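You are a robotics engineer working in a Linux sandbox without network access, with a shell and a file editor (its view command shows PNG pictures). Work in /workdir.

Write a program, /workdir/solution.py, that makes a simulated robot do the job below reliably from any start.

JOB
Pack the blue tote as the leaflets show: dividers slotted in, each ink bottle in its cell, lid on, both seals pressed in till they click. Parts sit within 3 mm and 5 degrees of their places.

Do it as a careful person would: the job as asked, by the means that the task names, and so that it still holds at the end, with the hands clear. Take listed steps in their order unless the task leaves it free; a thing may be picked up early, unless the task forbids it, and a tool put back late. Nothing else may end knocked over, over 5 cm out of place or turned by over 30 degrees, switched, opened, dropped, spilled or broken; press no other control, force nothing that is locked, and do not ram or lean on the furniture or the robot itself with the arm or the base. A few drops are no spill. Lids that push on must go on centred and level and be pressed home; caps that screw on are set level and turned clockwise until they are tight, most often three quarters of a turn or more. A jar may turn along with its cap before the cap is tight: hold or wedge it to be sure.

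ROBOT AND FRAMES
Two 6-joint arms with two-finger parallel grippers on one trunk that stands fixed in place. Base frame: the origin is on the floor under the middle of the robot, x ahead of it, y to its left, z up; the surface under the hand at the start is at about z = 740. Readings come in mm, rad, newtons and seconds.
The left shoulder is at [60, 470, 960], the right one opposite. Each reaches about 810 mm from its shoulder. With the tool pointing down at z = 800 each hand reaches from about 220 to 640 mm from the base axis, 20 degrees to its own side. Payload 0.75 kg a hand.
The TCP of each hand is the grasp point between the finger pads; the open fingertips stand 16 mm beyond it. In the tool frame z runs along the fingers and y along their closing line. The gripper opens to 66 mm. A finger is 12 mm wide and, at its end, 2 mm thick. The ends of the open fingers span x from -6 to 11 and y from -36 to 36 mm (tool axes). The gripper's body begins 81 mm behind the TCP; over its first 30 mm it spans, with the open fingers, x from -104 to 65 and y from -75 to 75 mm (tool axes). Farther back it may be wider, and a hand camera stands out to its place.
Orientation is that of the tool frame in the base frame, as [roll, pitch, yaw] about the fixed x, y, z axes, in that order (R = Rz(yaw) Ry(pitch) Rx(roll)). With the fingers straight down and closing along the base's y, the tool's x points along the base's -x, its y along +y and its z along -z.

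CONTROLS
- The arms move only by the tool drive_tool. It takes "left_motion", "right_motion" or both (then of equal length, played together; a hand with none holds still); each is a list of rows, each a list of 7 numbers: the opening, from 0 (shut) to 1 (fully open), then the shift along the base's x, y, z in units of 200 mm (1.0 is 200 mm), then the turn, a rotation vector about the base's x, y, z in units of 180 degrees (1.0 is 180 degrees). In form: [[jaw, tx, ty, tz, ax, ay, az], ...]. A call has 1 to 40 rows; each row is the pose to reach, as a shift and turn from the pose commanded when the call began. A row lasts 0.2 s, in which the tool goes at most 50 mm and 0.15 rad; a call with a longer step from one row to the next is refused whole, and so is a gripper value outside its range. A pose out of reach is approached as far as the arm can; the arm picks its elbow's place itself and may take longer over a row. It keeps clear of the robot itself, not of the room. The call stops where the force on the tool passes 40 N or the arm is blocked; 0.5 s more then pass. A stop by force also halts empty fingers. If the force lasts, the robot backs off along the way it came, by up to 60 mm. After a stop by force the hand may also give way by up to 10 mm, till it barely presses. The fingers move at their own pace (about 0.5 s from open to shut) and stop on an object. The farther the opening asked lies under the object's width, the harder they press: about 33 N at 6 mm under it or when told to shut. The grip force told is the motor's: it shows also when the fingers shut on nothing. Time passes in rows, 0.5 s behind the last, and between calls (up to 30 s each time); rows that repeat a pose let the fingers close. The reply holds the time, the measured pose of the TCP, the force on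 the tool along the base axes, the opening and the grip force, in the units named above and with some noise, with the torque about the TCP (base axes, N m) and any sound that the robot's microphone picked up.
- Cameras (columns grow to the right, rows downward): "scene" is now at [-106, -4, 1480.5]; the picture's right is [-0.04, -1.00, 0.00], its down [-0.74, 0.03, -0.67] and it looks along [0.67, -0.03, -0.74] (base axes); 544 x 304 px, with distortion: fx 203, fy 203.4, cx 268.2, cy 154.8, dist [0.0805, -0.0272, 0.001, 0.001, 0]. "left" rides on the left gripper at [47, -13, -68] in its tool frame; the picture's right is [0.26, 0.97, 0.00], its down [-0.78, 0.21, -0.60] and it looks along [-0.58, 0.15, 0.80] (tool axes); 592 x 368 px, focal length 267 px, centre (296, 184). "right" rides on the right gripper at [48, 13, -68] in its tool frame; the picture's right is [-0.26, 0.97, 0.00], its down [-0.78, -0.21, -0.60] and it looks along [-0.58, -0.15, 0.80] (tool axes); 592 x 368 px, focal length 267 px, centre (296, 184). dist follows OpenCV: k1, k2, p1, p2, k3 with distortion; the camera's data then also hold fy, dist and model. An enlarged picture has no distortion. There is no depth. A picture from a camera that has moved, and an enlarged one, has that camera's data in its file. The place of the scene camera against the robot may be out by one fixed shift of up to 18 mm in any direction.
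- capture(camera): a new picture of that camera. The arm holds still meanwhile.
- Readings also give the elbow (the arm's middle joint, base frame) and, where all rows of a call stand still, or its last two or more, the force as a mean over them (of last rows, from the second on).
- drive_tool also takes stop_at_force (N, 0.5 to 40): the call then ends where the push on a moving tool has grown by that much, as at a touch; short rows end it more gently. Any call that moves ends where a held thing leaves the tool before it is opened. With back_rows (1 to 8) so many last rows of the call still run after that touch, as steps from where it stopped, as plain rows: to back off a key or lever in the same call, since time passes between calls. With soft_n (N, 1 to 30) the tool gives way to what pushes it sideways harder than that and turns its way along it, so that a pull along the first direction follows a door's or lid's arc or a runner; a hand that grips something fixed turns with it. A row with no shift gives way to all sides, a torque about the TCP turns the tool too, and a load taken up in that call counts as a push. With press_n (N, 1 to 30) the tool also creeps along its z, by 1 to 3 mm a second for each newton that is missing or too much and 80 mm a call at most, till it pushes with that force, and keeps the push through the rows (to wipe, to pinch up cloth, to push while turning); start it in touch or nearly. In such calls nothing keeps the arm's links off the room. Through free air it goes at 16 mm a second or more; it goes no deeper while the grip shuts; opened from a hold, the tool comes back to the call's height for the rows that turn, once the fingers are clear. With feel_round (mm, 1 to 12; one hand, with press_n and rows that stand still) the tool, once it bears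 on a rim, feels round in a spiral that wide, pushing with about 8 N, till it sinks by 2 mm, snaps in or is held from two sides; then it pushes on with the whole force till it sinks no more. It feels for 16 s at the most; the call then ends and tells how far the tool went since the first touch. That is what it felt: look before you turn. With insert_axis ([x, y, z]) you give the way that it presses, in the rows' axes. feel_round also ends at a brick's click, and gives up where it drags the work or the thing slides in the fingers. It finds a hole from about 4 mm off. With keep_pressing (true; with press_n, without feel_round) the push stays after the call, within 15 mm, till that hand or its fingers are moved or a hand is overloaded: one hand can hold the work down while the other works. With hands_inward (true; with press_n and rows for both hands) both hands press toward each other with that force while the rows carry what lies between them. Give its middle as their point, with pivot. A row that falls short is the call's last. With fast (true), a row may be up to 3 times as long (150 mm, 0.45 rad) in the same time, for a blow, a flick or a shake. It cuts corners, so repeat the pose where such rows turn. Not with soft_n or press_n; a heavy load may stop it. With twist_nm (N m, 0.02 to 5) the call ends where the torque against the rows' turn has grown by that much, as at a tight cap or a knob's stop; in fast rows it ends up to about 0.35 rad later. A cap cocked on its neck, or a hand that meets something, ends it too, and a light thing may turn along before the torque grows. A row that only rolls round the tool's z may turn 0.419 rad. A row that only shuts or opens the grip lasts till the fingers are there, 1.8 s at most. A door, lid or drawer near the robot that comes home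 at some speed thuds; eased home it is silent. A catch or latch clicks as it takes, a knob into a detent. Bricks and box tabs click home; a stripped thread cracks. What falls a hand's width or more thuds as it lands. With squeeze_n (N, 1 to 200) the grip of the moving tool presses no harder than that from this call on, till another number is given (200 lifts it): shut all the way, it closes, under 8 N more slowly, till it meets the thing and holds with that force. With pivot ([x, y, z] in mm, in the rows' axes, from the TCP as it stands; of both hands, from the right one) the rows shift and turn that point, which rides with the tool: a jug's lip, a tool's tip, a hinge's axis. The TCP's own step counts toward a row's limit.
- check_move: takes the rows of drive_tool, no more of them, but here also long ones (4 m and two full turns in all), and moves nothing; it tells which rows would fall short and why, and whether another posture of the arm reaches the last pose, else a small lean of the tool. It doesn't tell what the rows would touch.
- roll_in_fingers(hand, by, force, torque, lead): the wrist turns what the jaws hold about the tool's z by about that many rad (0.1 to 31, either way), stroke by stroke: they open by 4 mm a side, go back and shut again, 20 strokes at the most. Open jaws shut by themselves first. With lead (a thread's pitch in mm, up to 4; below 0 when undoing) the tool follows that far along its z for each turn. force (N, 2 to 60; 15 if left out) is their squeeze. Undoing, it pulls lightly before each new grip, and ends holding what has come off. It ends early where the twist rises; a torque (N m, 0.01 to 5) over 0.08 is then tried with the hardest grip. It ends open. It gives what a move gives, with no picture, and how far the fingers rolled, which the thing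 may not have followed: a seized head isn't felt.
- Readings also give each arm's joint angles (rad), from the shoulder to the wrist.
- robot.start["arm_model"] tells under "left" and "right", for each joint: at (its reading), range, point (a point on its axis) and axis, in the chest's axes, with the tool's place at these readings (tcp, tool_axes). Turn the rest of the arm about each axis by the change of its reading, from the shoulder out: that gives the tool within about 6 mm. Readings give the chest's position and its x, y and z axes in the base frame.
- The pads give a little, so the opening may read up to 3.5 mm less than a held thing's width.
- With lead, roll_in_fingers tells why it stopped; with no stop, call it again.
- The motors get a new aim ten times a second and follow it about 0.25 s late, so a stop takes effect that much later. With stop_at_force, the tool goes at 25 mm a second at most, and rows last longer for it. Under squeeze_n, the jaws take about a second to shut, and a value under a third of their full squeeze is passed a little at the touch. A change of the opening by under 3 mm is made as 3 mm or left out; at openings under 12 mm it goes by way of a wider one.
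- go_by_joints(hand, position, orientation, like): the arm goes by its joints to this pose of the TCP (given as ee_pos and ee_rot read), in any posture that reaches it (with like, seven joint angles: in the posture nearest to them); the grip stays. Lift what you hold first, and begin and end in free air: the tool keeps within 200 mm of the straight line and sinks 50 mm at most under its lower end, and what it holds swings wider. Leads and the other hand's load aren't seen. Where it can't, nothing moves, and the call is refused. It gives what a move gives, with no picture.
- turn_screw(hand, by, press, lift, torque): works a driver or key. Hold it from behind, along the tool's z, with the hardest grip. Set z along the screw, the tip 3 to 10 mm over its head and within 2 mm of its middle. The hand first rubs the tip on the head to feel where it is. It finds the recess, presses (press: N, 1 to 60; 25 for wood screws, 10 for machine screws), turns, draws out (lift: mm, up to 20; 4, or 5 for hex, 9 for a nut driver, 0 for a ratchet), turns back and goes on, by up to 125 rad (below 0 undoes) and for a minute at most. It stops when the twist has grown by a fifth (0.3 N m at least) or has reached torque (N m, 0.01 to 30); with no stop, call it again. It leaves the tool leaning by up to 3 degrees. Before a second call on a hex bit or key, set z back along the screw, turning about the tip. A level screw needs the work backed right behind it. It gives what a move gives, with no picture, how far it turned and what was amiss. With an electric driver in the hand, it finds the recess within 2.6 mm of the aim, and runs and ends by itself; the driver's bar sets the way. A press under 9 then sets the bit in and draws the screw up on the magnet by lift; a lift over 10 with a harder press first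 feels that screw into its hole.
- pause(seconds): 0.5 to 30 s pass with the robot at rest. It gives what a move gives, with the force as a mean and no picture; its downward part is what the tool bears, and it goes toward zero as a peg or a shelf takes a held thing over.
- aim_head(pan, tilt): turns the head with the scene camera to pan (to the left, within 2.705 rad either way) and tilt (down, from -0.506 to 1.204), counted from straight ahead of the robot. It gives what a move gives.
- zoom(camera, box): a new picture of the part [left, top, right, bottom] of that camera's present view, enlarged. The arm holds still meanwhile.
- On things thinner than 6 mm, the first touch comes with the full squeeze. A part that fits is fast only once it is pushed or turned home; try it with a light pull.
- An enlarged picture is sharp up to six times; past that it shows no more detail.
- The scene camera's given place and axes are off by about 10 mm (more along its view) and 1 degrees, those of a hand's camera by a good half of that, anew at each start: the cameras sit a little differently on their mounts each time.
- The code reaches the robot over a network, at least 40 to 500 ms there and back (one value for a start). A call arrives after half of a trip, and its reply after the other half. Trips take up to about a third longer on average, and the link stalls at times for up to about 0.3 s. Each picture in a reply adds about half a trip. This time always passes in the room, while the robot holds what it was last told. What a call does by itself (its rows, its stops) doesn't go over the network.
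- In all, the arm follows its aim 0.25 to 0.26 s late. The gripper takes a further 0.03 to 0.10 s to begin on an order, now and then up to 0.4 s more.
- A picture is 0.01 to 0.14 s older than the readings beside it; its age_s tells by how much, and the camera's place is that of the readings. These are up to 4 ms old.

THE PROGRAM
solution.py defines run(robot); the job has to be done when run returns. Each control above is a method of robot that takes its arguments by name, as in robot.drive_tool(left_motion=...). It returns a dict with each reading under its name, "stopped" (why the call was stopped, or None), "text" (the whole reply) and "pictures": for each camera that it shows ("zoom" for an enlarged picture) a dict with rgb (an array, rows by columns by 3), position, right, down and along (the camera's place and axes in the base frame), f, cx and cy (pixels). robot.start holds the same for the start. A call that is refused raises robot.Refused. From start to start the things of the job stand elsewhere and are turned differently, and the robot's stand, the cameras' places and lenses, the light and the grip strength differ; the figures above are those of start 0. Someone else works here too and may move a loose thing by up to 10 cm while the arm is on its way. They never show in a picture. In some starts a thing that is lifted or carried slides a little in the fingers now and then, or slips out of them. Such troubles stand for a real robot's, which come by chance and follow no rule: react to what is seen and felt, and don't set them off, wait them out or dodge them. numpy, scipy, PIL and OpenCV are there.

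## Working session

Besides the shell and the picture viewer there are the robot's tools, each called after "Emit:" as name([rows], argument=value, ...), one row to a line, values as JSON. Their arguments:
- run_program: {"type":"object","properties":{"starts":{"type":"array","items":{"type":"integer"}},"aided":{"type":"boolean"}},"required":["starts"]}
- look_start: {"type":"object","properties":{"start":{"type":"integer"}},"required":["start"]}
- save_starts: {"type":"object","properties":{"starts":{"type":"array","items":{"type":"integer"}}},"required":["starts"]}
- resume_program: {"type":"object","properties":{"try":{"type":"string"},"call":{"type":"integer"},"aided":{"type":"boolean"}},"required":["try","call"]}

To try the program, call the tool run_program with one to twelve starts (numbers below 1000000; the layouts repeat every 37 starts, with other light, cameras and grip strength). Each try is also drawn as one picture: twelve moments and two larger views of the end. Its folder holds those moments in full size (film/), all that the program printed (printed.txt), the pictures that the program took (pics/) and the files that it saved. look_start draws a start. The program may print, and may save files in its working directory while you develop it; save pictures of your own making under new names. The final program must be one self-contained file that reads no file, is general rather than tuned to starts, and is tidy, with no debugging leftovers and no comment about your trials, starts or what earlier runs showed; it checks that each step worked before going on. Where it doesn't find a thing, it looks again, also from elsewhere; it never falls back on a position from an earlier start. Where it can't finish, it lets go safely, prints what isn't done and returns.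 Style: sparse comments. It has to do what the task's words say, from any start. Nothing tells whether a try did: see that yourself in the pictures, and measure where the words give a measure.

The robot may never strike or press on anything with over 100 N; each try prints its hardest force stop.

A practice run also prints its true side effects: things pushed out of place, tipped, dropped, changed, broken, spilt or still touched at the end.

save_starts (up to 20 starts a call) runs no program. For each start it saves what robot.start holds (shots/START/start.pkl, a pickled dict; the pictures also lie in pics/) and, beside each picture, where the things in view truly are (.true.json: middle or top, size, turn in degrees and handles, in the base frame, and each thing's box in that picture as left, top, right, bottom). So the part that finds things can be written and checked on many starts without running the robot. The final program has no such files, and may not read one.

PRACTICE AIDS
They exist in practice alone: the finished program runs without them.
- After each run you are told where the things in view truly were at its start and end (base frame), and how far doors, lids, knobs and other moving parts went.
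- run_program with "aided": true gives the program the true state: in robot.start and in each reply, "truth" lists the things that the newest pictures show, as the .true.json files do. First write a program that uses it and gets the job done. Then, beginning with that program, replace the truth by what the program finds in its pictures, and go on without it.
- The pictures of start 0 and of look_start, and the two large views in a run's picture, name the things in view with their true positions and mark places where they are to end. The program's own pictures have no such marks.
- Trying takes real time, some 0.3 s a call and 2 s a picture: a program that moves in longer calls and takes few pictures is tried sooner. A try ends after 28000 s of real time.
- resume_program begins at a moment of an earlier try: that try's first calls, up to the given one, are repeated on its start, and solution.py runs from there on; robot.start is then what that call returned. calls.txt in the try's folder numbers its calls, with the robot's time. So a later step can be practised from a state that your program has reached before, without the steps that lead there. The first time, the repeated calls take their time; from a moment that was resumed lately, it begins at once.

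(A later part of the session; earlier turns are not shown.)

```bash
cd /workdir; cat src/f_room.py
```

```text
# ---------------------------------------------------------------- the table and what is on it

SLOTS = [(LONG, flat(0, 36, 0, 8))] + [(SHORT, flat(x, y, 0, 8)) for x, y in ((-78, 0), (78, 0), (-78, -36), (78, -36))]
# For each kind of thing: how many there are, and the heights, half size and roundness of the patch that it shows.
KINDS = {TOTE: (1, [50], (135, 100), False), RACK: (1, [25], (150, 60), False), LID: (1, [12], (162, 70), False),
         HOLDER: (1, [18], (48, 19), False), **{BOTTLE[c]: (2, [42, 52, 64], (22, 22), True) for c in ("green", "yellow", "red")},
         BOTTLE["black"]: (2, [12, 30, 46, 62], (22, 22), True), SEAL: (2, [10], (11, 11), True)}
FOREARM = Shape("link", None, [block((0, 300), (-35, 35), (-35, 35))])


class Room:
    """Knows the arms, the cameras and the things, and looks at them."""

    def __init__(self, robot):
        self.robot, self.rig = robot, Rig(robot.start)
        self.arms = {hand: Arm(robot, hand) for hand in HANDS}
        self.things, self.casts, self.tote, self.held, self.last, self.table = [], {}, None, {}, None, None
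        self.frames = {hand: robot.start["pictures"][hand] for hand in HANDS}

    def rest_joints(self, hand):
        return inverse(hand, pose((300, -500 * SIDE[hand], 1050), leaning(0, 0)))

    def bodies(self, camera):
        for hand, (thing, grip) in self.held.items():
            thing.pose = self.arms[hand].tool() @ inv(grip)
        found = [(t, t.shape, t.pose) for t in self.things] + [("trunk", TRUNK, np.eye(4))]
        for hand, arm in self.arms.items():
            elbow, wrist, T = links(hand, arm.q + arm.offset)
            found.append((hand, gripper(round(arm.width), hand == camera), T))
            if hand != camera:
                along = unit(wrist - elbow)
                across = unit(np.cross(Z, along))
                found.append((hand, FOREARM, pose(elbow, np.c_[along, across, np.cross(along, across)])))
        return found

    def snap(self, camera, points=None):
        """A picture; with points, an enlarged one that holds them."""
        whole = self.frames[camera]
        size = np.array(whole["rgb"].shape[1::-1])
        if points is None:
            picture = self.robot.capture(camera=camera)["pictures"][camera]
        else:
            C = apply(inv(self.rig.camera(camera, self.arms[camera].q if camera in HANDS else None)), points)
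            uv = C[:, :2] / np.maximum(C[:, 2:], 20)
            if whole.get("dist") is not None:
                r2 = (uv ** 2).sum(1, keepdims=True)
                uv = uv * (1 + whole["dist"][0] * r2 + whole["dist"][1] * r2 ** 2)
            uv = uv * whole["f"] + [whole["cx"], whole["cy"]]
            half = size * np.clip(0.55 * (np.ptp(uv, axis=0) / size).max(), 1 / 12, 0.499)
            middle = np.clip((uv.min(0) + uv.max(0)) / 2, half, size - half)
            box = [float(v) for v in np.r_[middle - half, middle + half]]
            picture = self.robot.zoom(camera=camera, box=box)["pictures"]["zoom"]
        q = inverse(camera, camera_of(picture) @ inv(self.rig.mount[camera])) if camera in HANDS else None
        view = View(picture, camera, self.arms[camera].q if camera in HANDS and q is None else q)
        view.pose, view.bodies = self.rig.camera(camera, view.q), self.bodies(camera)
        self.balance(view)
        return view

    def balance(self, view):
        """The camera's colour cast and the picture's brightness, told by the bare table."""
        casts = self.casts.setdefault(view.camera, [])
        P = MAP[40:240:5, 130:630:5].reshape(-1, 3)
        P = P[view.inside(view.project(P))]
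        P = P[~view.covered(P, grow=8)]
        if len(P) > 40:
            rgb = lookup(cv2.blur(view.rgb, (3, 3)), view.project(P)[None])[0]
            hue, middle = chroma(rgb), TABLE_HUE + (np.median(casts, 0) if casts else 0)
            for width in (0.25, 0.15, 0.1, 0.08):
                bare = np.linalg.norm(hue - middle, axis=1) < width
                middle = np.median(hue[bare], 0) if bare.any() else middle
            if bare.mean() > 0.3:
                view.level = np.median(rgb[bare, 0])
                if bare.sum() > 150:
                    casts.append(middle - TABLE_HUE)
        if casts:
            view.cast = np.median(casts, 0).astype(np.float32)

    def overview(self):
        return [self.snap("scene", [(x, y + 330 * s, TABLE + 30) for x in (260, 700) for y in (-330, 300)]) for s in (1, -1)]

    def plan_view(self, views, colour, heights):
        """How much each map cell, taken at these heights, shows the colour where no known body accounts for it."""
        total, count = np.zeros((2,) + MAP.shape[:2], np.float32)
        for view in views:
            shown = np.maximum(view.member(colour), view.member("grey") if colour == "black" else 0)
            for owner, shape, T in [b for b in view.bodies if isinstance(b[0], str)] + [(t, t.shape, t.pose) for t in self.things]:
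                if shape.colour == colour or colour in ("grey", "black"):
                    for solid in shape.solids:
                        view.blot(shown, apply(T, solid.corners))
            for height in heights:
                uv = view.project(MAP + height * Z)
                total += lookup(shown, uv) * view.inside(uv)
                count += view.inside(uv)
        return total / np.maximum(count, 1)

    def measure_table(self, views):
        """The part of the table that lies before the leaflets."""
        bare = cv2.morphologyEx((self.plan_view(views, "table", [0]) > 0.3).astype(np.uint8), cv2.MORPH_OPEN, np.ones((7, 7)))
        count, parts, stats, _ = cv2.connectedComponentsWithStats(bare)
        bare = parts == 1 + stats[1:, cv2.CC_STAT_AREA].argmax()
        area = cv2.fillConvexPoly(np.zeros(bare.shape, np.uint8), cv2.convexHull(np.argwhere(bare)[:, ::-1].astype(np.int32)), 1)
        far = max(660, np.percentile((bare * MAP_X[:, None]).max(0)[np.abs(MAP_Y) < 300], 70))
        area[MAP_X > far] = 0
        self.table = Table(2 * cv2.distanceTransform(np.pad(area, 1), cv2.DIST_L2, 3)[1:-1, 1:-1], far)

    def spots(self, views, colour, heights, half, round_=False, most=5):
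        """Likely places (x, y, yaw) of a patch of this colour and half size."""
        shown = self.plan_view(views, colour, heights)
        n = int(norm(half) / 2) + 22
        grid = 2.0 * np.stack(np.mgrid[-n:n + 1, -n:n + 1], -1)
        yaws, scores = [0.0] if round_ else np.arange(30) * np.pi / 30, []
        for yaw in yaws:
            local = np.abs(grid @ rz(yaw)[:2, :2])
            out = np.linalg.norm(local, axis=2) - half[0] if round_ else (local - half).max(2)
            core, halo = out < 0, (out > 14) & (out < 32)
            scores.append(cv2.filter2D(shown, -1, (core / core.sum() - 0.6 * halo / halo.sum()).astype(np.float32)))
        scores = np.array(scores)
        best, found = scores.max(0), []
        best[self.table.inland < 0.6 * min(half) if self.table else MAP_X > 700] = 0
        while len(found) < most and best.max() > 0.15:
            i, j = np.unravel_index(best.argmax(), best.shape)
            found.append((MAP_X[i], MAP_Y[j], yaws[scores[:, i, j].argmax()]))
            best[np.linalg.norm(MAP - MAP[i, j], axis=2) < max(22, 1.6 * min(half))] = 0
        return found

    def begin(self):
        for hand, arm in self.arms.items():
            arm.home(self.rest_joints(hand))
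        self.robot.aim_head(pan=0.0, tilt=0.85)
        self.frames["scene"] = self.robot.capture(camera="scene")["pictures"]["scene"]
        self.rig.head = camera_of(self.frames["scene"])
        for x, y, yaw in self.spots(self.overview(), "blue", *KINDS[TOTE][1:], most=2):
            self.rig.anchor = flat(x, y, wrap(yaw - np.pi / 2, np.pi) + np.pi / 2)
            self.tote = Thing(TOTE, self.rig.anchor)
            if self.rig.learn(self.snap("scene", apply(self.rig.anchor, TOTE.corners * 1.3)), self.tote):
                self.things.append(self.tote)
                return
        raise Trouble("the tote is not to be seen")

    def lookout(self, hand, target, R, distance):
        """The tool pose that has the target in the open part of the hand camera's picture."""
        return pose(target - R @ apply(self.rig.lens(hand), distance * unit([0, -0.33, 1])), R)

    def calibrate(self, hand):
        arm, rig, rng = self.arms[hand], self.rig, np.random.default_rng(1)
        target, home = apply(rig.tote(), RIM * Z), bearing_of(hand, rig.tote()[:3, 3])
        T = np.array([self.lookout(hand, target, leaning(home + b, t, r), d)
                      for b, t, r, d in rng.uniform((-1, 0, -1.7, 270), (1, 1.1, 1.7, 430), (500, 4))])
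        T = T[(strain(hand, T) < 2.2) & (T[:, 2, 3] > TABLE + 200) & (T[:, 1, 3] * SIDE[hand] < 120)][:60]
        choices = [(q, rig.slopes(hand, q, False)[1]) for q in inverses(hand, T)[0]]
        noise, views, spare = spread(0.5, 0.5, 0.6, 0.15, 0.12, 0.08), [], max(0, len(choices) - 14)
        while len(choices) > spare and len(views) < 7:
            worth = [np.linalg.slogdet(J @ rig.doubt @ J.T + noise)[1] - 0.5 * np.abs(q - arm.q).max() for q, J in choices]
            arm.jaw = OPEN if len(views) < 4 else 44
            arm.swing(choices.pop(int(np.argmax(worth)))[0], pace=40)
            view = self.snap(hand)
            if rig.learn(view, self.tote):
                views.append((view, round(arm.width)))
        fingers = 0
        for view, width in views:
            view.pose = rig.camera(hand, view.q)
            fingers += rig.learn(view, Thing(gripper(width), None))
        if len(views) < 5 or fingers < 2:
            raise Trouble(f"the {hand} arm could not be calibrated")
        arm.jaw = OPEN
        arm.swing(self.rest_joints(hand), pace=40)
        for name, each in self.arms.items():
            each.offset = rig.offset(name)
        self.tote.pose = rig.tote()

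    def travel(self, arm, goal, pace=35.0):
        """Takes the tool to the goal, high enough to clear everything on the way."""
        hand, start = arm.hand, arm.tool()
        points, load = np.vstack(hand_skin(round(max(arm.jaw, arm.width))))[::3], None
        if hand in self.held:
            load, grip = self.held[hand]
            points = np.vstack([points, apply(inv(grip), load.shape.skin)])
        relief = Relief([t for t in self.things if t is not load] + self.table.fixtures, [flat(x, y, 0) for x in (0, 900) for y in (-900, 900)])
        lows = [apply(T, points)[:, 2].min() for T in (start, goal)]
        for level in np.arange(min(lows), 1100, 12):
            a, b = (arm.joints(within_reach(hand, shifted(T, (level - low) * Z)) if level > low else T) for T, low in zip((start, goal), lows))
            T = np.array([forward(hand, q + arm.offset) for q in np.linspace(a, b, int(np.abs(b - a).max() / 0.04) + 2)])
            if relief.rise(T, points, 16).max() <= 0:
                break
        stops = [q for q, low in zip((a, b), lows) if level > low + 1]
        if not arm.swing(*stops, arm.joints(goal), pace=pace):
            raise Trouble("the arm was stopped")

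    def rest(self, hand):
        arm = self.arms[hand]
        if np.abs(arm.q - self.rest_joints(hand)).max() > 0.05:
            self.travel(arm, forward(hand, self.rest_joints(hand) + arm.offset), 45)

    def vantage(self, hand, points, choices, but=None):
        """Of (tool pose, cost) choices, the best one from which the hand's camera sees the points."""
        T, cost = np.array([c[0] for c in choices]), np.array([c[1] for c in choices])
        cost = cost + strain(hand, T)
        T, cost = T[cost < np.inf], cost[cost < np.inf]
        if not len(T):
            return None
        cost += np.where(Relief(self.things + self.table.fixtures, T).rise(T, np.vstack(hand_skin(OPEN))[::3], 16)[0] < 0, 0, np.inf)
        for other, arm in self.arms.items():
            if other != hand:
                body = np.linspace(arm.tool()[:3, 3], links(other, arm.q)[1], 4)
                apart = [np.linalg.norm(T[:, None, :3, 3] - back * T[:, None, :3, 2] - body, axis=2).min(1) for back in (0, 100, 200)]
                cost[np.min(apart, 0) < 210] = np.inf
        view, best, bound = View(self.frames[hand], hand), None, np.inf
        still = [b for b in self.bodies(hand) if b[0] != hand]
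        for i in np.argsort(cost)[:40]:
            if cost[i] >= bound:
                break
            view.pose, view.bodies = T[i] @ self.rig.lens(hand), still + [(hand, gripper(round(self.arms[hand].jaw), True), T[i])]
            seen = (view.inside(view.project(points), 8) & ~view.covered(points, but)).mean()
            if cost[i] + 8 * (1 - seen) < bound and seen > 0.3:
                best, bound = T[i], cost[i] + 8 * (1 - seen)
        return best

    def refit(self, thing, views, doubt):
        """Fits the thing near its pose, and moves it there if it is really seen."""
        fit = Fit(thing.shape, thing.pose, doubt, views, thing)
        if fit.share < 0.45 or fit.count < 14 or self.coverage(thing, fit.pose, views) < 0.22:
            return None
        thing.pose = fit.pose
        return fit

    @staticmethod
    def coverage(thing, T, views):
        """How much of the thing's visible surface, at the pose T, has its colour."""
        P, shown = apply(T, thing.shape.core), []
        for view in views:
            seen = view.inside(view.project(P)) & ~view.covered(P, thing)
            if seen.any():
                shown += list(lookup(view.member(thing.shape.colour), view.project(P[seen])[None])[0])
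        return np.mean(shown) if shown else 0.0

    def close_up(self, thing, camera="scene", margin=12):
        corners = thing.shape.corners
        return self.snap(camera, apply(thing.pose, corners + margin * np.sign(corners - thing.shape.middle)))

    def stirred(self, thing, views):
        """Whether the picture has changed where the thing stands."""
        P, changes = apply(thing.pose, thing.shape.skin), []
        for old, new in zip(self.last, views):
            seen = new.inside(new.project(P)) & ~new.covered(P, thing) & ~old.covered(P, thing)
            if seen.any():
                a, b = (lookup(cv2.blur(v.rgb, (3, 3)), new.project(P[seen])[None])[0] / v.level for v in (old, new))
                changes += list(np.abs(a - b).max(1) > 0.1 + 0.15 * np.minimum(a, b).max(1))
        return len(changes) > 0.25 * len(P) and np.mean(changes) > 0.15

    def lacking(self):
        counts = {**{shape: kind[0] for shape, kind in KINDS.items()}, LONG: 1, SHORT: 3}
        return [shape for shape, n in counts.items() if sum(t.shape is shape for t in self.things) < n]

    def adopt(self, shape, guesses, doubt, camera):
        """Looks closely at a likely place and takes in the best fitting guess."""
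        view, found = self.close_up(Thing(shape, guesses[0]), camera, 25), []
        view.bodies = self.bodies(camera)
        for T in guesses:
            thing = Thing(shape, T)
            if self.refit(thing, [view], resting(thing, *doubt)):
                fit = self.refit(thing, [view], resting(thing, 2, 3))
                found += [(fit.share + self.coverage(thing, thing.pose, [view]), thing)] if fit else []
        for score, thing in sorted(found, key=lambda f: -f[0])[:1]:
            middle = apply(thing.pose, shape.middle)
            if score > 0.85 and not any(s.distance(apply(inv(t.pose), middle)) < 1 for t in self.things for s in t.shape.solids):
                self.things.append(thing)

    def seek(self, views):
        """Looks in these views for whatever is not known."""
        camera = views[0].camera
        for shape in self.lacking():
            if shape in KINDS:
                for x, y, yaw in self.spots(views, shape.colour, *KINDS[shape][1:]):
                    if shape in self.lacking():
                        guesses = [flat(x, y, a) @ LYING[SEAL] for a in np.arange(8) * np.pi / 4] if shape is SEAL else \
                            [flat(x, y, wrap(yaw + np.pi / 2, np.pi) - np.pi / 2)]
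                        self.adopt(shape, guesses, (5, 16) if shape is SEAL else (11, 4), camera)
            else:
                for rack in [t for t in self.things if t.shape is RACK]:
                    for kind, at in SLOTS:
                        if kind is shape and shape in self.lacking() and all(norm((t.pose - rack.pose @ at)[:3, 3]) > 15 for t in self.things):
                            self.adopt(shape, [rack.pose @ at], (1.5, 0.7), camera)

    def survey(self):
        """Brings the places of all things up to date."""
        for hand in HANDS:
            self.rest(hand)
        views = self.overview()
        for thing in list(self.things):
            if self.last and thing.place is None and self.stirred(thing, views):
                if not self.refit(thing, [self.close_up(thing)], resting(thing, 5, 4)):
                    self.things.remove(thing)
        if self.last is None:
            self.measure_table(views)
        self.last = views
        self.seek(views)
```

```bash
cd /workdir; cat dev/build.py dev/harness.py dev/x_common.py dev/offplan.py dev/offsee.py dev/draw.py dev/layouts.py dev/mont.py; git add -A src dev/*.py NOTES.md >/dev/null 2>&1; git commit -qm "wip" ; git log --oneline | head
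```

```text
import sys,glob
# usage: build.py [extra files...]  -> solution.py ; with no extras = final program
src=''.join(open(f).read() for f in sorted(glob.glob('/workdir/src/[a-z]_*.py')))
open('/workdir/dev/prog.py','w').write(src)
if len(sys.argv)>1: src+=open('/workdir/dev/harness.py').read()+''.join(open(f).read() for f in sys.argv[1:])
open('/workdir/solution.py','w').write(src)


# ================================================================ dev harness
import pickle, time, traceback, os


class Rec:
    def __init__(s, robot):
        s.__dict__.update(r=robot, log=[], start=robot.start, Refused=robot.Refused, truth=robot.start.get('truth'), t=0)

    def __getattr__(s, name):
        f = getattr(s.r, name)
        def call(**k):
            try:
                r = f(**k)
            except s.r.Refused as e:
                s.log.append((name, k, str(e))); raise
            s.log.append((name, k, r))
            if r.get('truth'): s.__dict__['truth'] = r['truth']
            if r.get('time_s'): s.__dict__['t'] = r['time_s']
            if r.get('stopped'): print('  STOP', len(s.log), r['stopped'])
            return r
        return call

    def __getstate__(s): return {}

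    def save(s):
        pickle.dump((s.start, s.log), open('rec.pkl', 'wb'))


np.set_printoptions(precision=1, suppress=True, linewidth=170)
import types, sys
_m = types.ModuleType('prog'); _m.__dict__.update(globals()); sys.modules['prog'] = _m
for _c in list(globals().values()):
    if isinstance(_c, type) and _c.__module__ == __name__: _c.__module__ = 'prog'


def truth_of(R):
    out = {}
    for r in [R.start] + [r for n, k, r in R.log if isinstance(r, dict)]:
        for t in r.get('truth') or []:
            out[(t['name'], tuple(np.round(np.array(t['centre']) / 8)))] = t
    return list(out.values())


def cube(c, r):
    return np.asarray(c, float) + np.array(list(itertools.product((-r, r), repeat=3)))


def checkpoint(room):
    robot = room.robot
    room.robot = None
    for a in room.arms.values(): a.robot = None
    pickle.dump(room, open('room.pkl', 'wb'))
    room.robot = robot
    for a in room.arms.values(): a.robot = robot
    print('checkpoint at call', len(robot.log))


def restore(R, path):
    room = pickle.load(open(path, 'rb'))
    room.robot = R
    for a in room.arms.values(): a.robot = R
    return room


def compare(room, R):
    """errors of the world model against the newest truth"""
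    out = []
    tr = R.truth or []
    for t in room.things:
        key = {'rack': 'rack', 'holder': 'holder', 'lid': 'lid', 'tote': 'blue', 'seal': 'orange'}.get(t.name, t.name.split()[0])
        c = apply(t.pose, t.shape.middle)
        near = [np.array(o['centre']) for o in tr if key in o['name']]
        if near: out.append('%s%s' % (t.name[:3], (c - min(near, key=lambda p: norm(p - c))).round().astype(int)))
    return ' '.join(out)
import sys,os,time; os.chdir('/workdir'); sys.path.insert(0,'dev')
from prog import *
from layouts import things
def world(s,rng):
    out=[]
    for t in things(s):
        n=t['name']; c=t['centre']; yaw=t['yaw']*DEG
        if 'blue' in n: out.append(Thing(TOTE,flat(c[0],c[1],wrap(yaw-np.pi/2,np.pi)+np.pi/2)))
        elif 'long' in n:
            out.append(Thing(LONG,flat(c[0],c[1],yaw,748))); R=flat(c[0],c[1],wrap(yaw+np.pi/2,np.pi)-np.pi/2)@pose((0,-36,0))
            out+= [Thing(RACK,R),Thing(HOLDER,R@flat(198,0,np.pi/2,0))]
        elif 'short' in n: out.append(Thing(SHORT,flat(c[0],c[1],yaw,748)))
        elif 'bottle' in n: out.append(Thing(BOTTLE[n.split()[0]],flat(c[0],c[1],0)))
        elif 'lid' in n: out.append(Thing(LID,flat(c[0],c[1],yaw)))
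        elif 'seal' in n: out.append(Thing(SEAL,flat(c[0],c[1],rng.uniform(0,7))@LYING[SEAL]))
    hold=[t for t in out if t.shape is HOLDER][0]
    if any(min(s.distance(apply(inv(hold.pose)@t.pose,t.shape.skin)).min() for s in HOLDER.solids)<10 for t in out if t is not hold): out.remove(hold)
    if sum(t.shape is SEAL for t in out)<2: out.append(Thing(SEAL,flat(300,-480,1)@LYING[SEAL]))
    return out
if __name__=='__main__':
  for s in eval(sys.argv[1]):
    T=world(s,np.random.default_rng(s)); t0=time.time(); log=[]; worst=0
    for n in range(45):
        P=Planner(T)
        if not P.todo: break
        m=P.next()
        if m is None: log.append('STUCK %s'%[PLACES[k][1].name for k in P.now]); break
        t=m.thing; t.pose=m.goal; t.place=m.place
        if t.shape is TOTE:
            for o in T:
                if o.place is not None: o.pose=t.pose@PLACES[o.place][2]
            log.append('T(%d,%d,%d)'%(*t.pose[:2,3],yaw_of(t.pose)/DEG))
        else: log.append(m.hand[0].upper()+t.name[:2]+('%.0f'%m.cost if m.place is not None else '~'))
    print(s,len(log),' '.join(log),'%.0fs'%(time.time()-t0),flush=True)
import sys,time,glob; sys.path.insert(0,'/workdir/dev')
from draw import *
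exec(open('/workdir/dev/x_common.py').read())
class Fake:
    def __init__(s,n):
        s.rig,s.frames,s.casts,s.q,s.tiles,s.truth,s.start=pickle.load(open(f'/workdir/runs/020_start{n}/mosaic.pkl','rb')); s.n=0
        s.whole=s.frames['scene']
    def zoom(s,camera,box):
        s.n+=1; w=s.whole; K=np.array([[w['f'],0,w['cx']],[0,w['f'],w['cy']],[0,0,1]])
        c=cv2.undistortPoints(np.array([[[(box[0]+box[2])/2,(box[1]+box[3])/2]]]),K,np.array(w['dist'],float))[0,0]
        f=w['f']*544/(box[2]-box[0]); centre=np.array([272,153.5])-c*f
        if f<650:
            t=min(s.tiles[:2],key=lambda t:norm(t['c']/t['f']-centre/f))
            if abs(t['f']-f)<60 and norm(t['c']-centre)<50: return {'pictures':{'zoom':dict(w,rgb=t['rgb'],f=t['f'],cx=t['c'][0],cy=t['c'][1])}}
        n=(np.stack(np.meshgrid(np.arange(544)+.5,np.arange(307)+.5),-1)-centre)/f
        out=np.zeros((307,544,3),np.float32); ref=None
        for i,t in enumerate(s.tiles):
            uv=n*t['f']+t['c']; ok=((uv>2)&(uv<[542,305])).all(-1)
            if ok.any():
                im=lookup(t['rgb'].astype(np.float32),uv); both=ok&(out.sum(2)>0)
                if both.sum()>50: im*=out[both].mean(0)/im[both].mean(0)
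                out[ok]=im[ok]
        return {'pictures':{'zoom':dict(w,rgb=np.clip(out,0,255),f=f,cx=centre[0],cy=centre[1])}}
def scene(n):
    F=Fake(n); room=Room(F); room.rig,room.frames,room.casts=F.rig,F.frames,F.casts
    for h,a in room.arms.items(): a.q=F.q[h]
    room.rest=lambda h:None
    room.tote=Thing(TOTE,room.rig.tote()); room.things=[room.tote]
    return F,room
STARTS=[87,102,104,84,89,108,83,85,74,94]
if __name__=='__main__':
    ims=[]
    for n in eval(sys.argv[1]):
        F,room=scene(n); t0=time.time(); room.survey()
        errs=compare(room,F).split(']'); import re
        print(n,'lacking',[s.name for s in room.lacking()],'zooms',F.n,'far',room.table.fixtures[1].shape.corners[:,0].min(),'holder',[t.pose[:2,3].round() for t in room.things if t.shape is HOLDER],'near',MAP_X[(room.table.inland[:,380]>0).argmax()],MAP_Y[np.flatnonzero(room.table.inland[120]>0)[[0,-1]]],'%.0fs'%(time.time()-t0),[e.strip()+']' for e in errs if e and max(abs(int(v)) for v in re.findall(r'-?\d+',e))>5])
        ims+=[draw(v,[(t.shape,t.pose,t) for t in room.things],1.4,title=str(n),gain=1.3) for v in room.overview()]
    show(ims[:8],2)
import sys; sys.path.insert(0,'/workdir/dev')
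from prog import *
from mont import mont
import pickle,glob
np.set_printoptions(precision=2,suppress=True,linewidth=180)
def draw(view,items,scale=2,crop=None,title='',wire=(),gain=1):
    """items: (shape,pose) or Fit"""
    im=cv2.resize(np.clip(view.rgb[:,:,::-1]*gain,0,255).astype(np.uint8),None,fx=scale,fy=scale,interpolation=cv2.INTER_CUBIC); allp=[]
    for it in items:
        if not isinstance(it,Fit):
            f=Fit.__new__(Fit); f.shape,f.pose=it[:2]; f.but=it[2] if len(it)>2 else None; it=f
        E=it.visible(view)
        if len(E)==0: continue
        uv=view.project(apply(it.pose,E[:,:3]))*scale; allp.append(uv)
        for p in uv: cv2.circle(im,(int((p[0]-.5)*16),int((p[1]-.5)*16)),14,(0,255,0) if it.shape.colour!='green' else (255,0,255),-1,cv2.LINE_AA,4)
    for sh,T in wire:
        for s in sh.solids:
            uv=view.project(apply(T,s.corners))*scale; allp.append(uv)
            cv2.polylines(im,[cv2.convexHull(np.clip(uv,-5000,5000).astype(np.int32))],True,(0,255,255),1,cv2.LINE_AA)
    if crop is not None and allp:
        c=np.vstack(allp); c=(c.min(0)+c.max(0))/2; w,h=crop; x=int(np.clip(c[0]-w/2,0,max(0,im.shape[1]-w))); y=int(np.clip(c[1]-h/2,0,max(0,im.shape[0]-h))); im=im[y:y+h,x:x+w].copy()
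    cv2.putText(im,title,(3,12),0,.45,(0,255,255),1); return im
def show(ims,cols,scale=1): cv2.imwrite('/workdir/dev/m.png',mont(ims,cols,scale))
class End(BaseException): pass
class Replay:
    class Refused(Exception): pass
    def __init__(s,run,upto=10**9):
        s.start,s.log=pickle.load(open(glob.glob(f'/workdir/runs/{run}*/rec.pkl')[0],'rb')); s.i=0; s.upto=upto
    def __getattr__(s,name):
        if name.startswith('__'): raise AttributeError(name)
        def call(**k):
            if s.i>=min(s.upto,len(s.log)) or s.log[s.i][0]!=name: raise End(s.i,name)
            r=s.log[s.i][2]; s.i+=1
            if isinstance(r,str): raise s.Refused(r)
            return r
        return call
FITS=[]
_init=Fit.__init__
def _spy(s,shape,prior,*a,**k): _init(s,shape,prior,*a,**k); s.prior=prior; FITS.append(s)
Fit.__init__=_spy
def rect(view,T,u,v,ur,vr,s=6,grid=10,title='',gain=1.3,o=(0,0,0)):
    """rectify onto plane o+a*u+b*v in frame T"""
    a=np.arange(ur[0],ur[1],1/s)+.5/s; b=np.arange(vr[1],vr[0],-1/s)-.5/s
    P=apply(T,np.array(o)+a[None,:,None]*np.array(u,float)+b[:,None,None]*np.array(v,float))
    at=(view.project(P)-.5).astype(np.float32); im=np.clip(cv2.remap(view.rgb,at[...,0],at[...,1],cv2.INTER_CUBIC)[:,:,::-1]*gain,0,255).astype(np.uint8).copy()
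    for x in np.arange(np.ceil(ur[0]/grid)*grid,ur[1],grid):
        for y in np.arange(np.ceil(vr[0]/grid)*grid,vr[1],grid): cv2.circle(im,(int((x-ur[0])*s),int((vr[1]-y)*s)),1,(255,255,255),-1)
        if round(x/grid)%2==0: cv2.putText(im,'%d'%x,(int((x-ur[0])*s)-8,im.shape[0]-3),0,.35,(0,255,255))
    for y in np.arange(np.ceil(vr[0]/grid)*grid,vr[1],grid): cv2.putText(im,'%d'%y,(0,int((vr[1]-y)*s)+4),0,.35,(0,255,255))
    cv2.putText(im,title,(30,12),0,.45,(0,255,255),1); return im
def lying(x,y,yaw): return flat(x,y,yaw,TABLE+9)@pose(R=ry(-np.pi/2))@pose((0,0,-16))
def tune(make,p0,inst,iters=5,free=None,sig=3.):
    """make(p)->shape; inst: list of [pose,doubt,views]"""
    p=np.array(p0,float); free=list(range(len(p))) if free is None else free
    for it in range(iters):
        sh=make(p); H=np.eye(len(free))/sig**2; g=(np.array(p0)-p)[free]/sig**2; res=[]
        alts=[make(p+1e-3*np.eye(len(p))[i]) for i in free]
        for I in inst:
            f=Fit(sh,I[0],I[1],I[2],I[3] if len(I)>3 else None); A=[];b=[];w=[]
            for k,v in enumerate(I[2]):
                eye=apply(inv(f.pose),v.pose[:3,3]); E=sh.edges(eye); Ev=f.visible(v); r=f.sample(k,0)
                if r is None: continue
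                idx=[np.argmin(np.abs(E-e).sum(1)) for e in Ev]; at=lambda P:v.project(apply(f.pose,P)); uv=at(Ev[:,:3])
                n=unit(at(Ev[:,:3]+.1*Ev[:,3:6])-uv)[:,::-1]*[1,-1]; n*=np.where(((at(Ev[:,:3]+.1*Ev[:,6:])-uv)*n).sum(1)<0,-1,1)[:,None]
                Es=[a.edges(eye) for a in alts]
                if any(len(e)!=len(E) for e in Es): continue
                Jp=np.array([((at(e[idx,:3])-uv)*n).sum(1)/1e-3 for e in Es]).T
                px=v.f/norm(eye); pl,wt=v.steps(uv,n,int(3+2*px),sh.colour); sg=max(1,px*(1.5 if it<2 else .7)); like=wt*np.exp(-.5*(pl/sg)**2); j=like.argmax(1); rr=np.arange(len(j))
                A.append(np.c_[Jp,r[0]@f.root]); b.append(pl[rr,j]); w.append(like[rr,j]*4)
            if not A: continue
            A=np.vstack(A);b=np.concatenate(b);w=np.concatenate(w); M=(A.T*w)@A; m=A.T@(w*b); n=len(free); Mi=np.linalg.inv(M[n:,n:]+np.eye(6)*8)
            H+=M[:n,:n]-M[:n,n:]@Mi@M[n:,:n]; g+=m[:n]-M[:n,n:]@Mi@m[n:]; res.append(f)
        p[free]+=np.linalg.solve(H,g)
    print(p,'\n sd',np.sqrt(np.diag(np.linalg.inv(H))),[round(f.share,2) for f in res]); return p,res
D={s:pickle.load(open(f'/workdir/runs/017_start{s}/out.pkl','rb')) for s in (40,43)} if 'D017' in sys.argv else None
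import json,glob,numpy as np,cv2
def things(s):
    out=[]
    for c in ['scene','left','right']:
        for t in json.load(open(f'shots/{s}/pics/000_{c}.true.json'))['things']:
            if not any(o['name']==t['name'] and np.linalg.norm(np.array(o['centre'])-t['centre'])<3 for o in out): out.append(t)
    return out
if __name__=='__main__':
    tiles=[]
    for s in range(37):
        T=things(s)
        im=np.full((240,400,3),255,np.uint8)
        P=lambda x,y:(int(200-y*0.27),int(240-(x-100)*0.3))
        for t in T:
            c=t['centre'];a=np.radians(t['yaw']);sx,sy,_=t['size']
            col={'red':(0,0,255),'bla':(0,0,0),'yel':(0,200,200),'gre':(0,160,0),'blu':(255,0,0),'ora':(0,128,255)}.get(t['name'][:3],(100,100,100))
            if 'grey' in t['name']: col=(130,130,130)
            if 'bottle' in t['name']: cv2.circle(im,P(*c[:2]),7,col,-1)
            else:
                pts=[P(c[0]+u*sx/2*np.cos(a)-v*sy/2*np.sin(a),c[1]+u*sx/2*np.sin(a)+v*sy/2*np.cos(a)) for u,v in[(1,1),(1,-1),(-1,-1),(-1,1)]]
                cv2.polylines(im,[np.array(pts)],True,col,2 if 'seal' in t['name'] else 1)
        cv2.putText(im,str(s),(5,20),0,.7,(0,0,0),2); cv2.rectangle(im,(0,0),(399,239),(0,0,0))
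        tiles.append(im)
        print(s,len(T),[(t['name'][:9],t['centre'],t['yaw'],t['size'],t['tilt']) for t in T if t['name'] in('blue tote','grey tote lid','orange seal','long divider')], set(t['name'] for t in T)-{'blue tote','grey tote lid','orange seal','long divider','short divider','red ink bottle','black ink bottle','green ink bottle','yellow ink bottle'})
    tiles+= [np.full_like(tiles[0],255)]*3
    cv2.imwrite('dev/layouts.png',np.vstack([np.hstack(tiles[i*5:i*5+5]) for i in range(8)]))
import sys,cv2,numpy as np
def mont(ims,cols,scale=1.0):
    h=max(i.shape[0] for i in ims);w=max(i.shape[1] for i in ims)
    ims=[cv2.copyMakeBorder(i,0,h-i.shape[0],0,w-i.shape[1],cv2.BORDER_CONSTANT) for i in ims]
    while len(ims)%cols: ims.append(np.zeros_like(ims[0]))
    m=np.vstack([np.hstack(ims[i:i+cols]) for i in range(0,len(ims),cols)])
    if scale!=1: m=cv2.resize(m,None,fx=scale,fy=scale,interpolation=cv2.INTER_CUBIC if scale>1 else cv2.INTER_AREA)
    return m
if __name__=='__main__':
    out,cols,scale=sys.argv[1],int(sys.argv[2]),float(sys.argv[3])
    ims=[]
    for f in sys.argv[4:]:
        i=cv2.imread(f); cv2.putText(i,f.split('/')[-1][:-4],(3,12),0,.45,(0,255,255),1); ims.append(i)
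    cv2.imwrite(out,mont(ims,cols,scale))bash: git: command not found
bash: git: command not found
```

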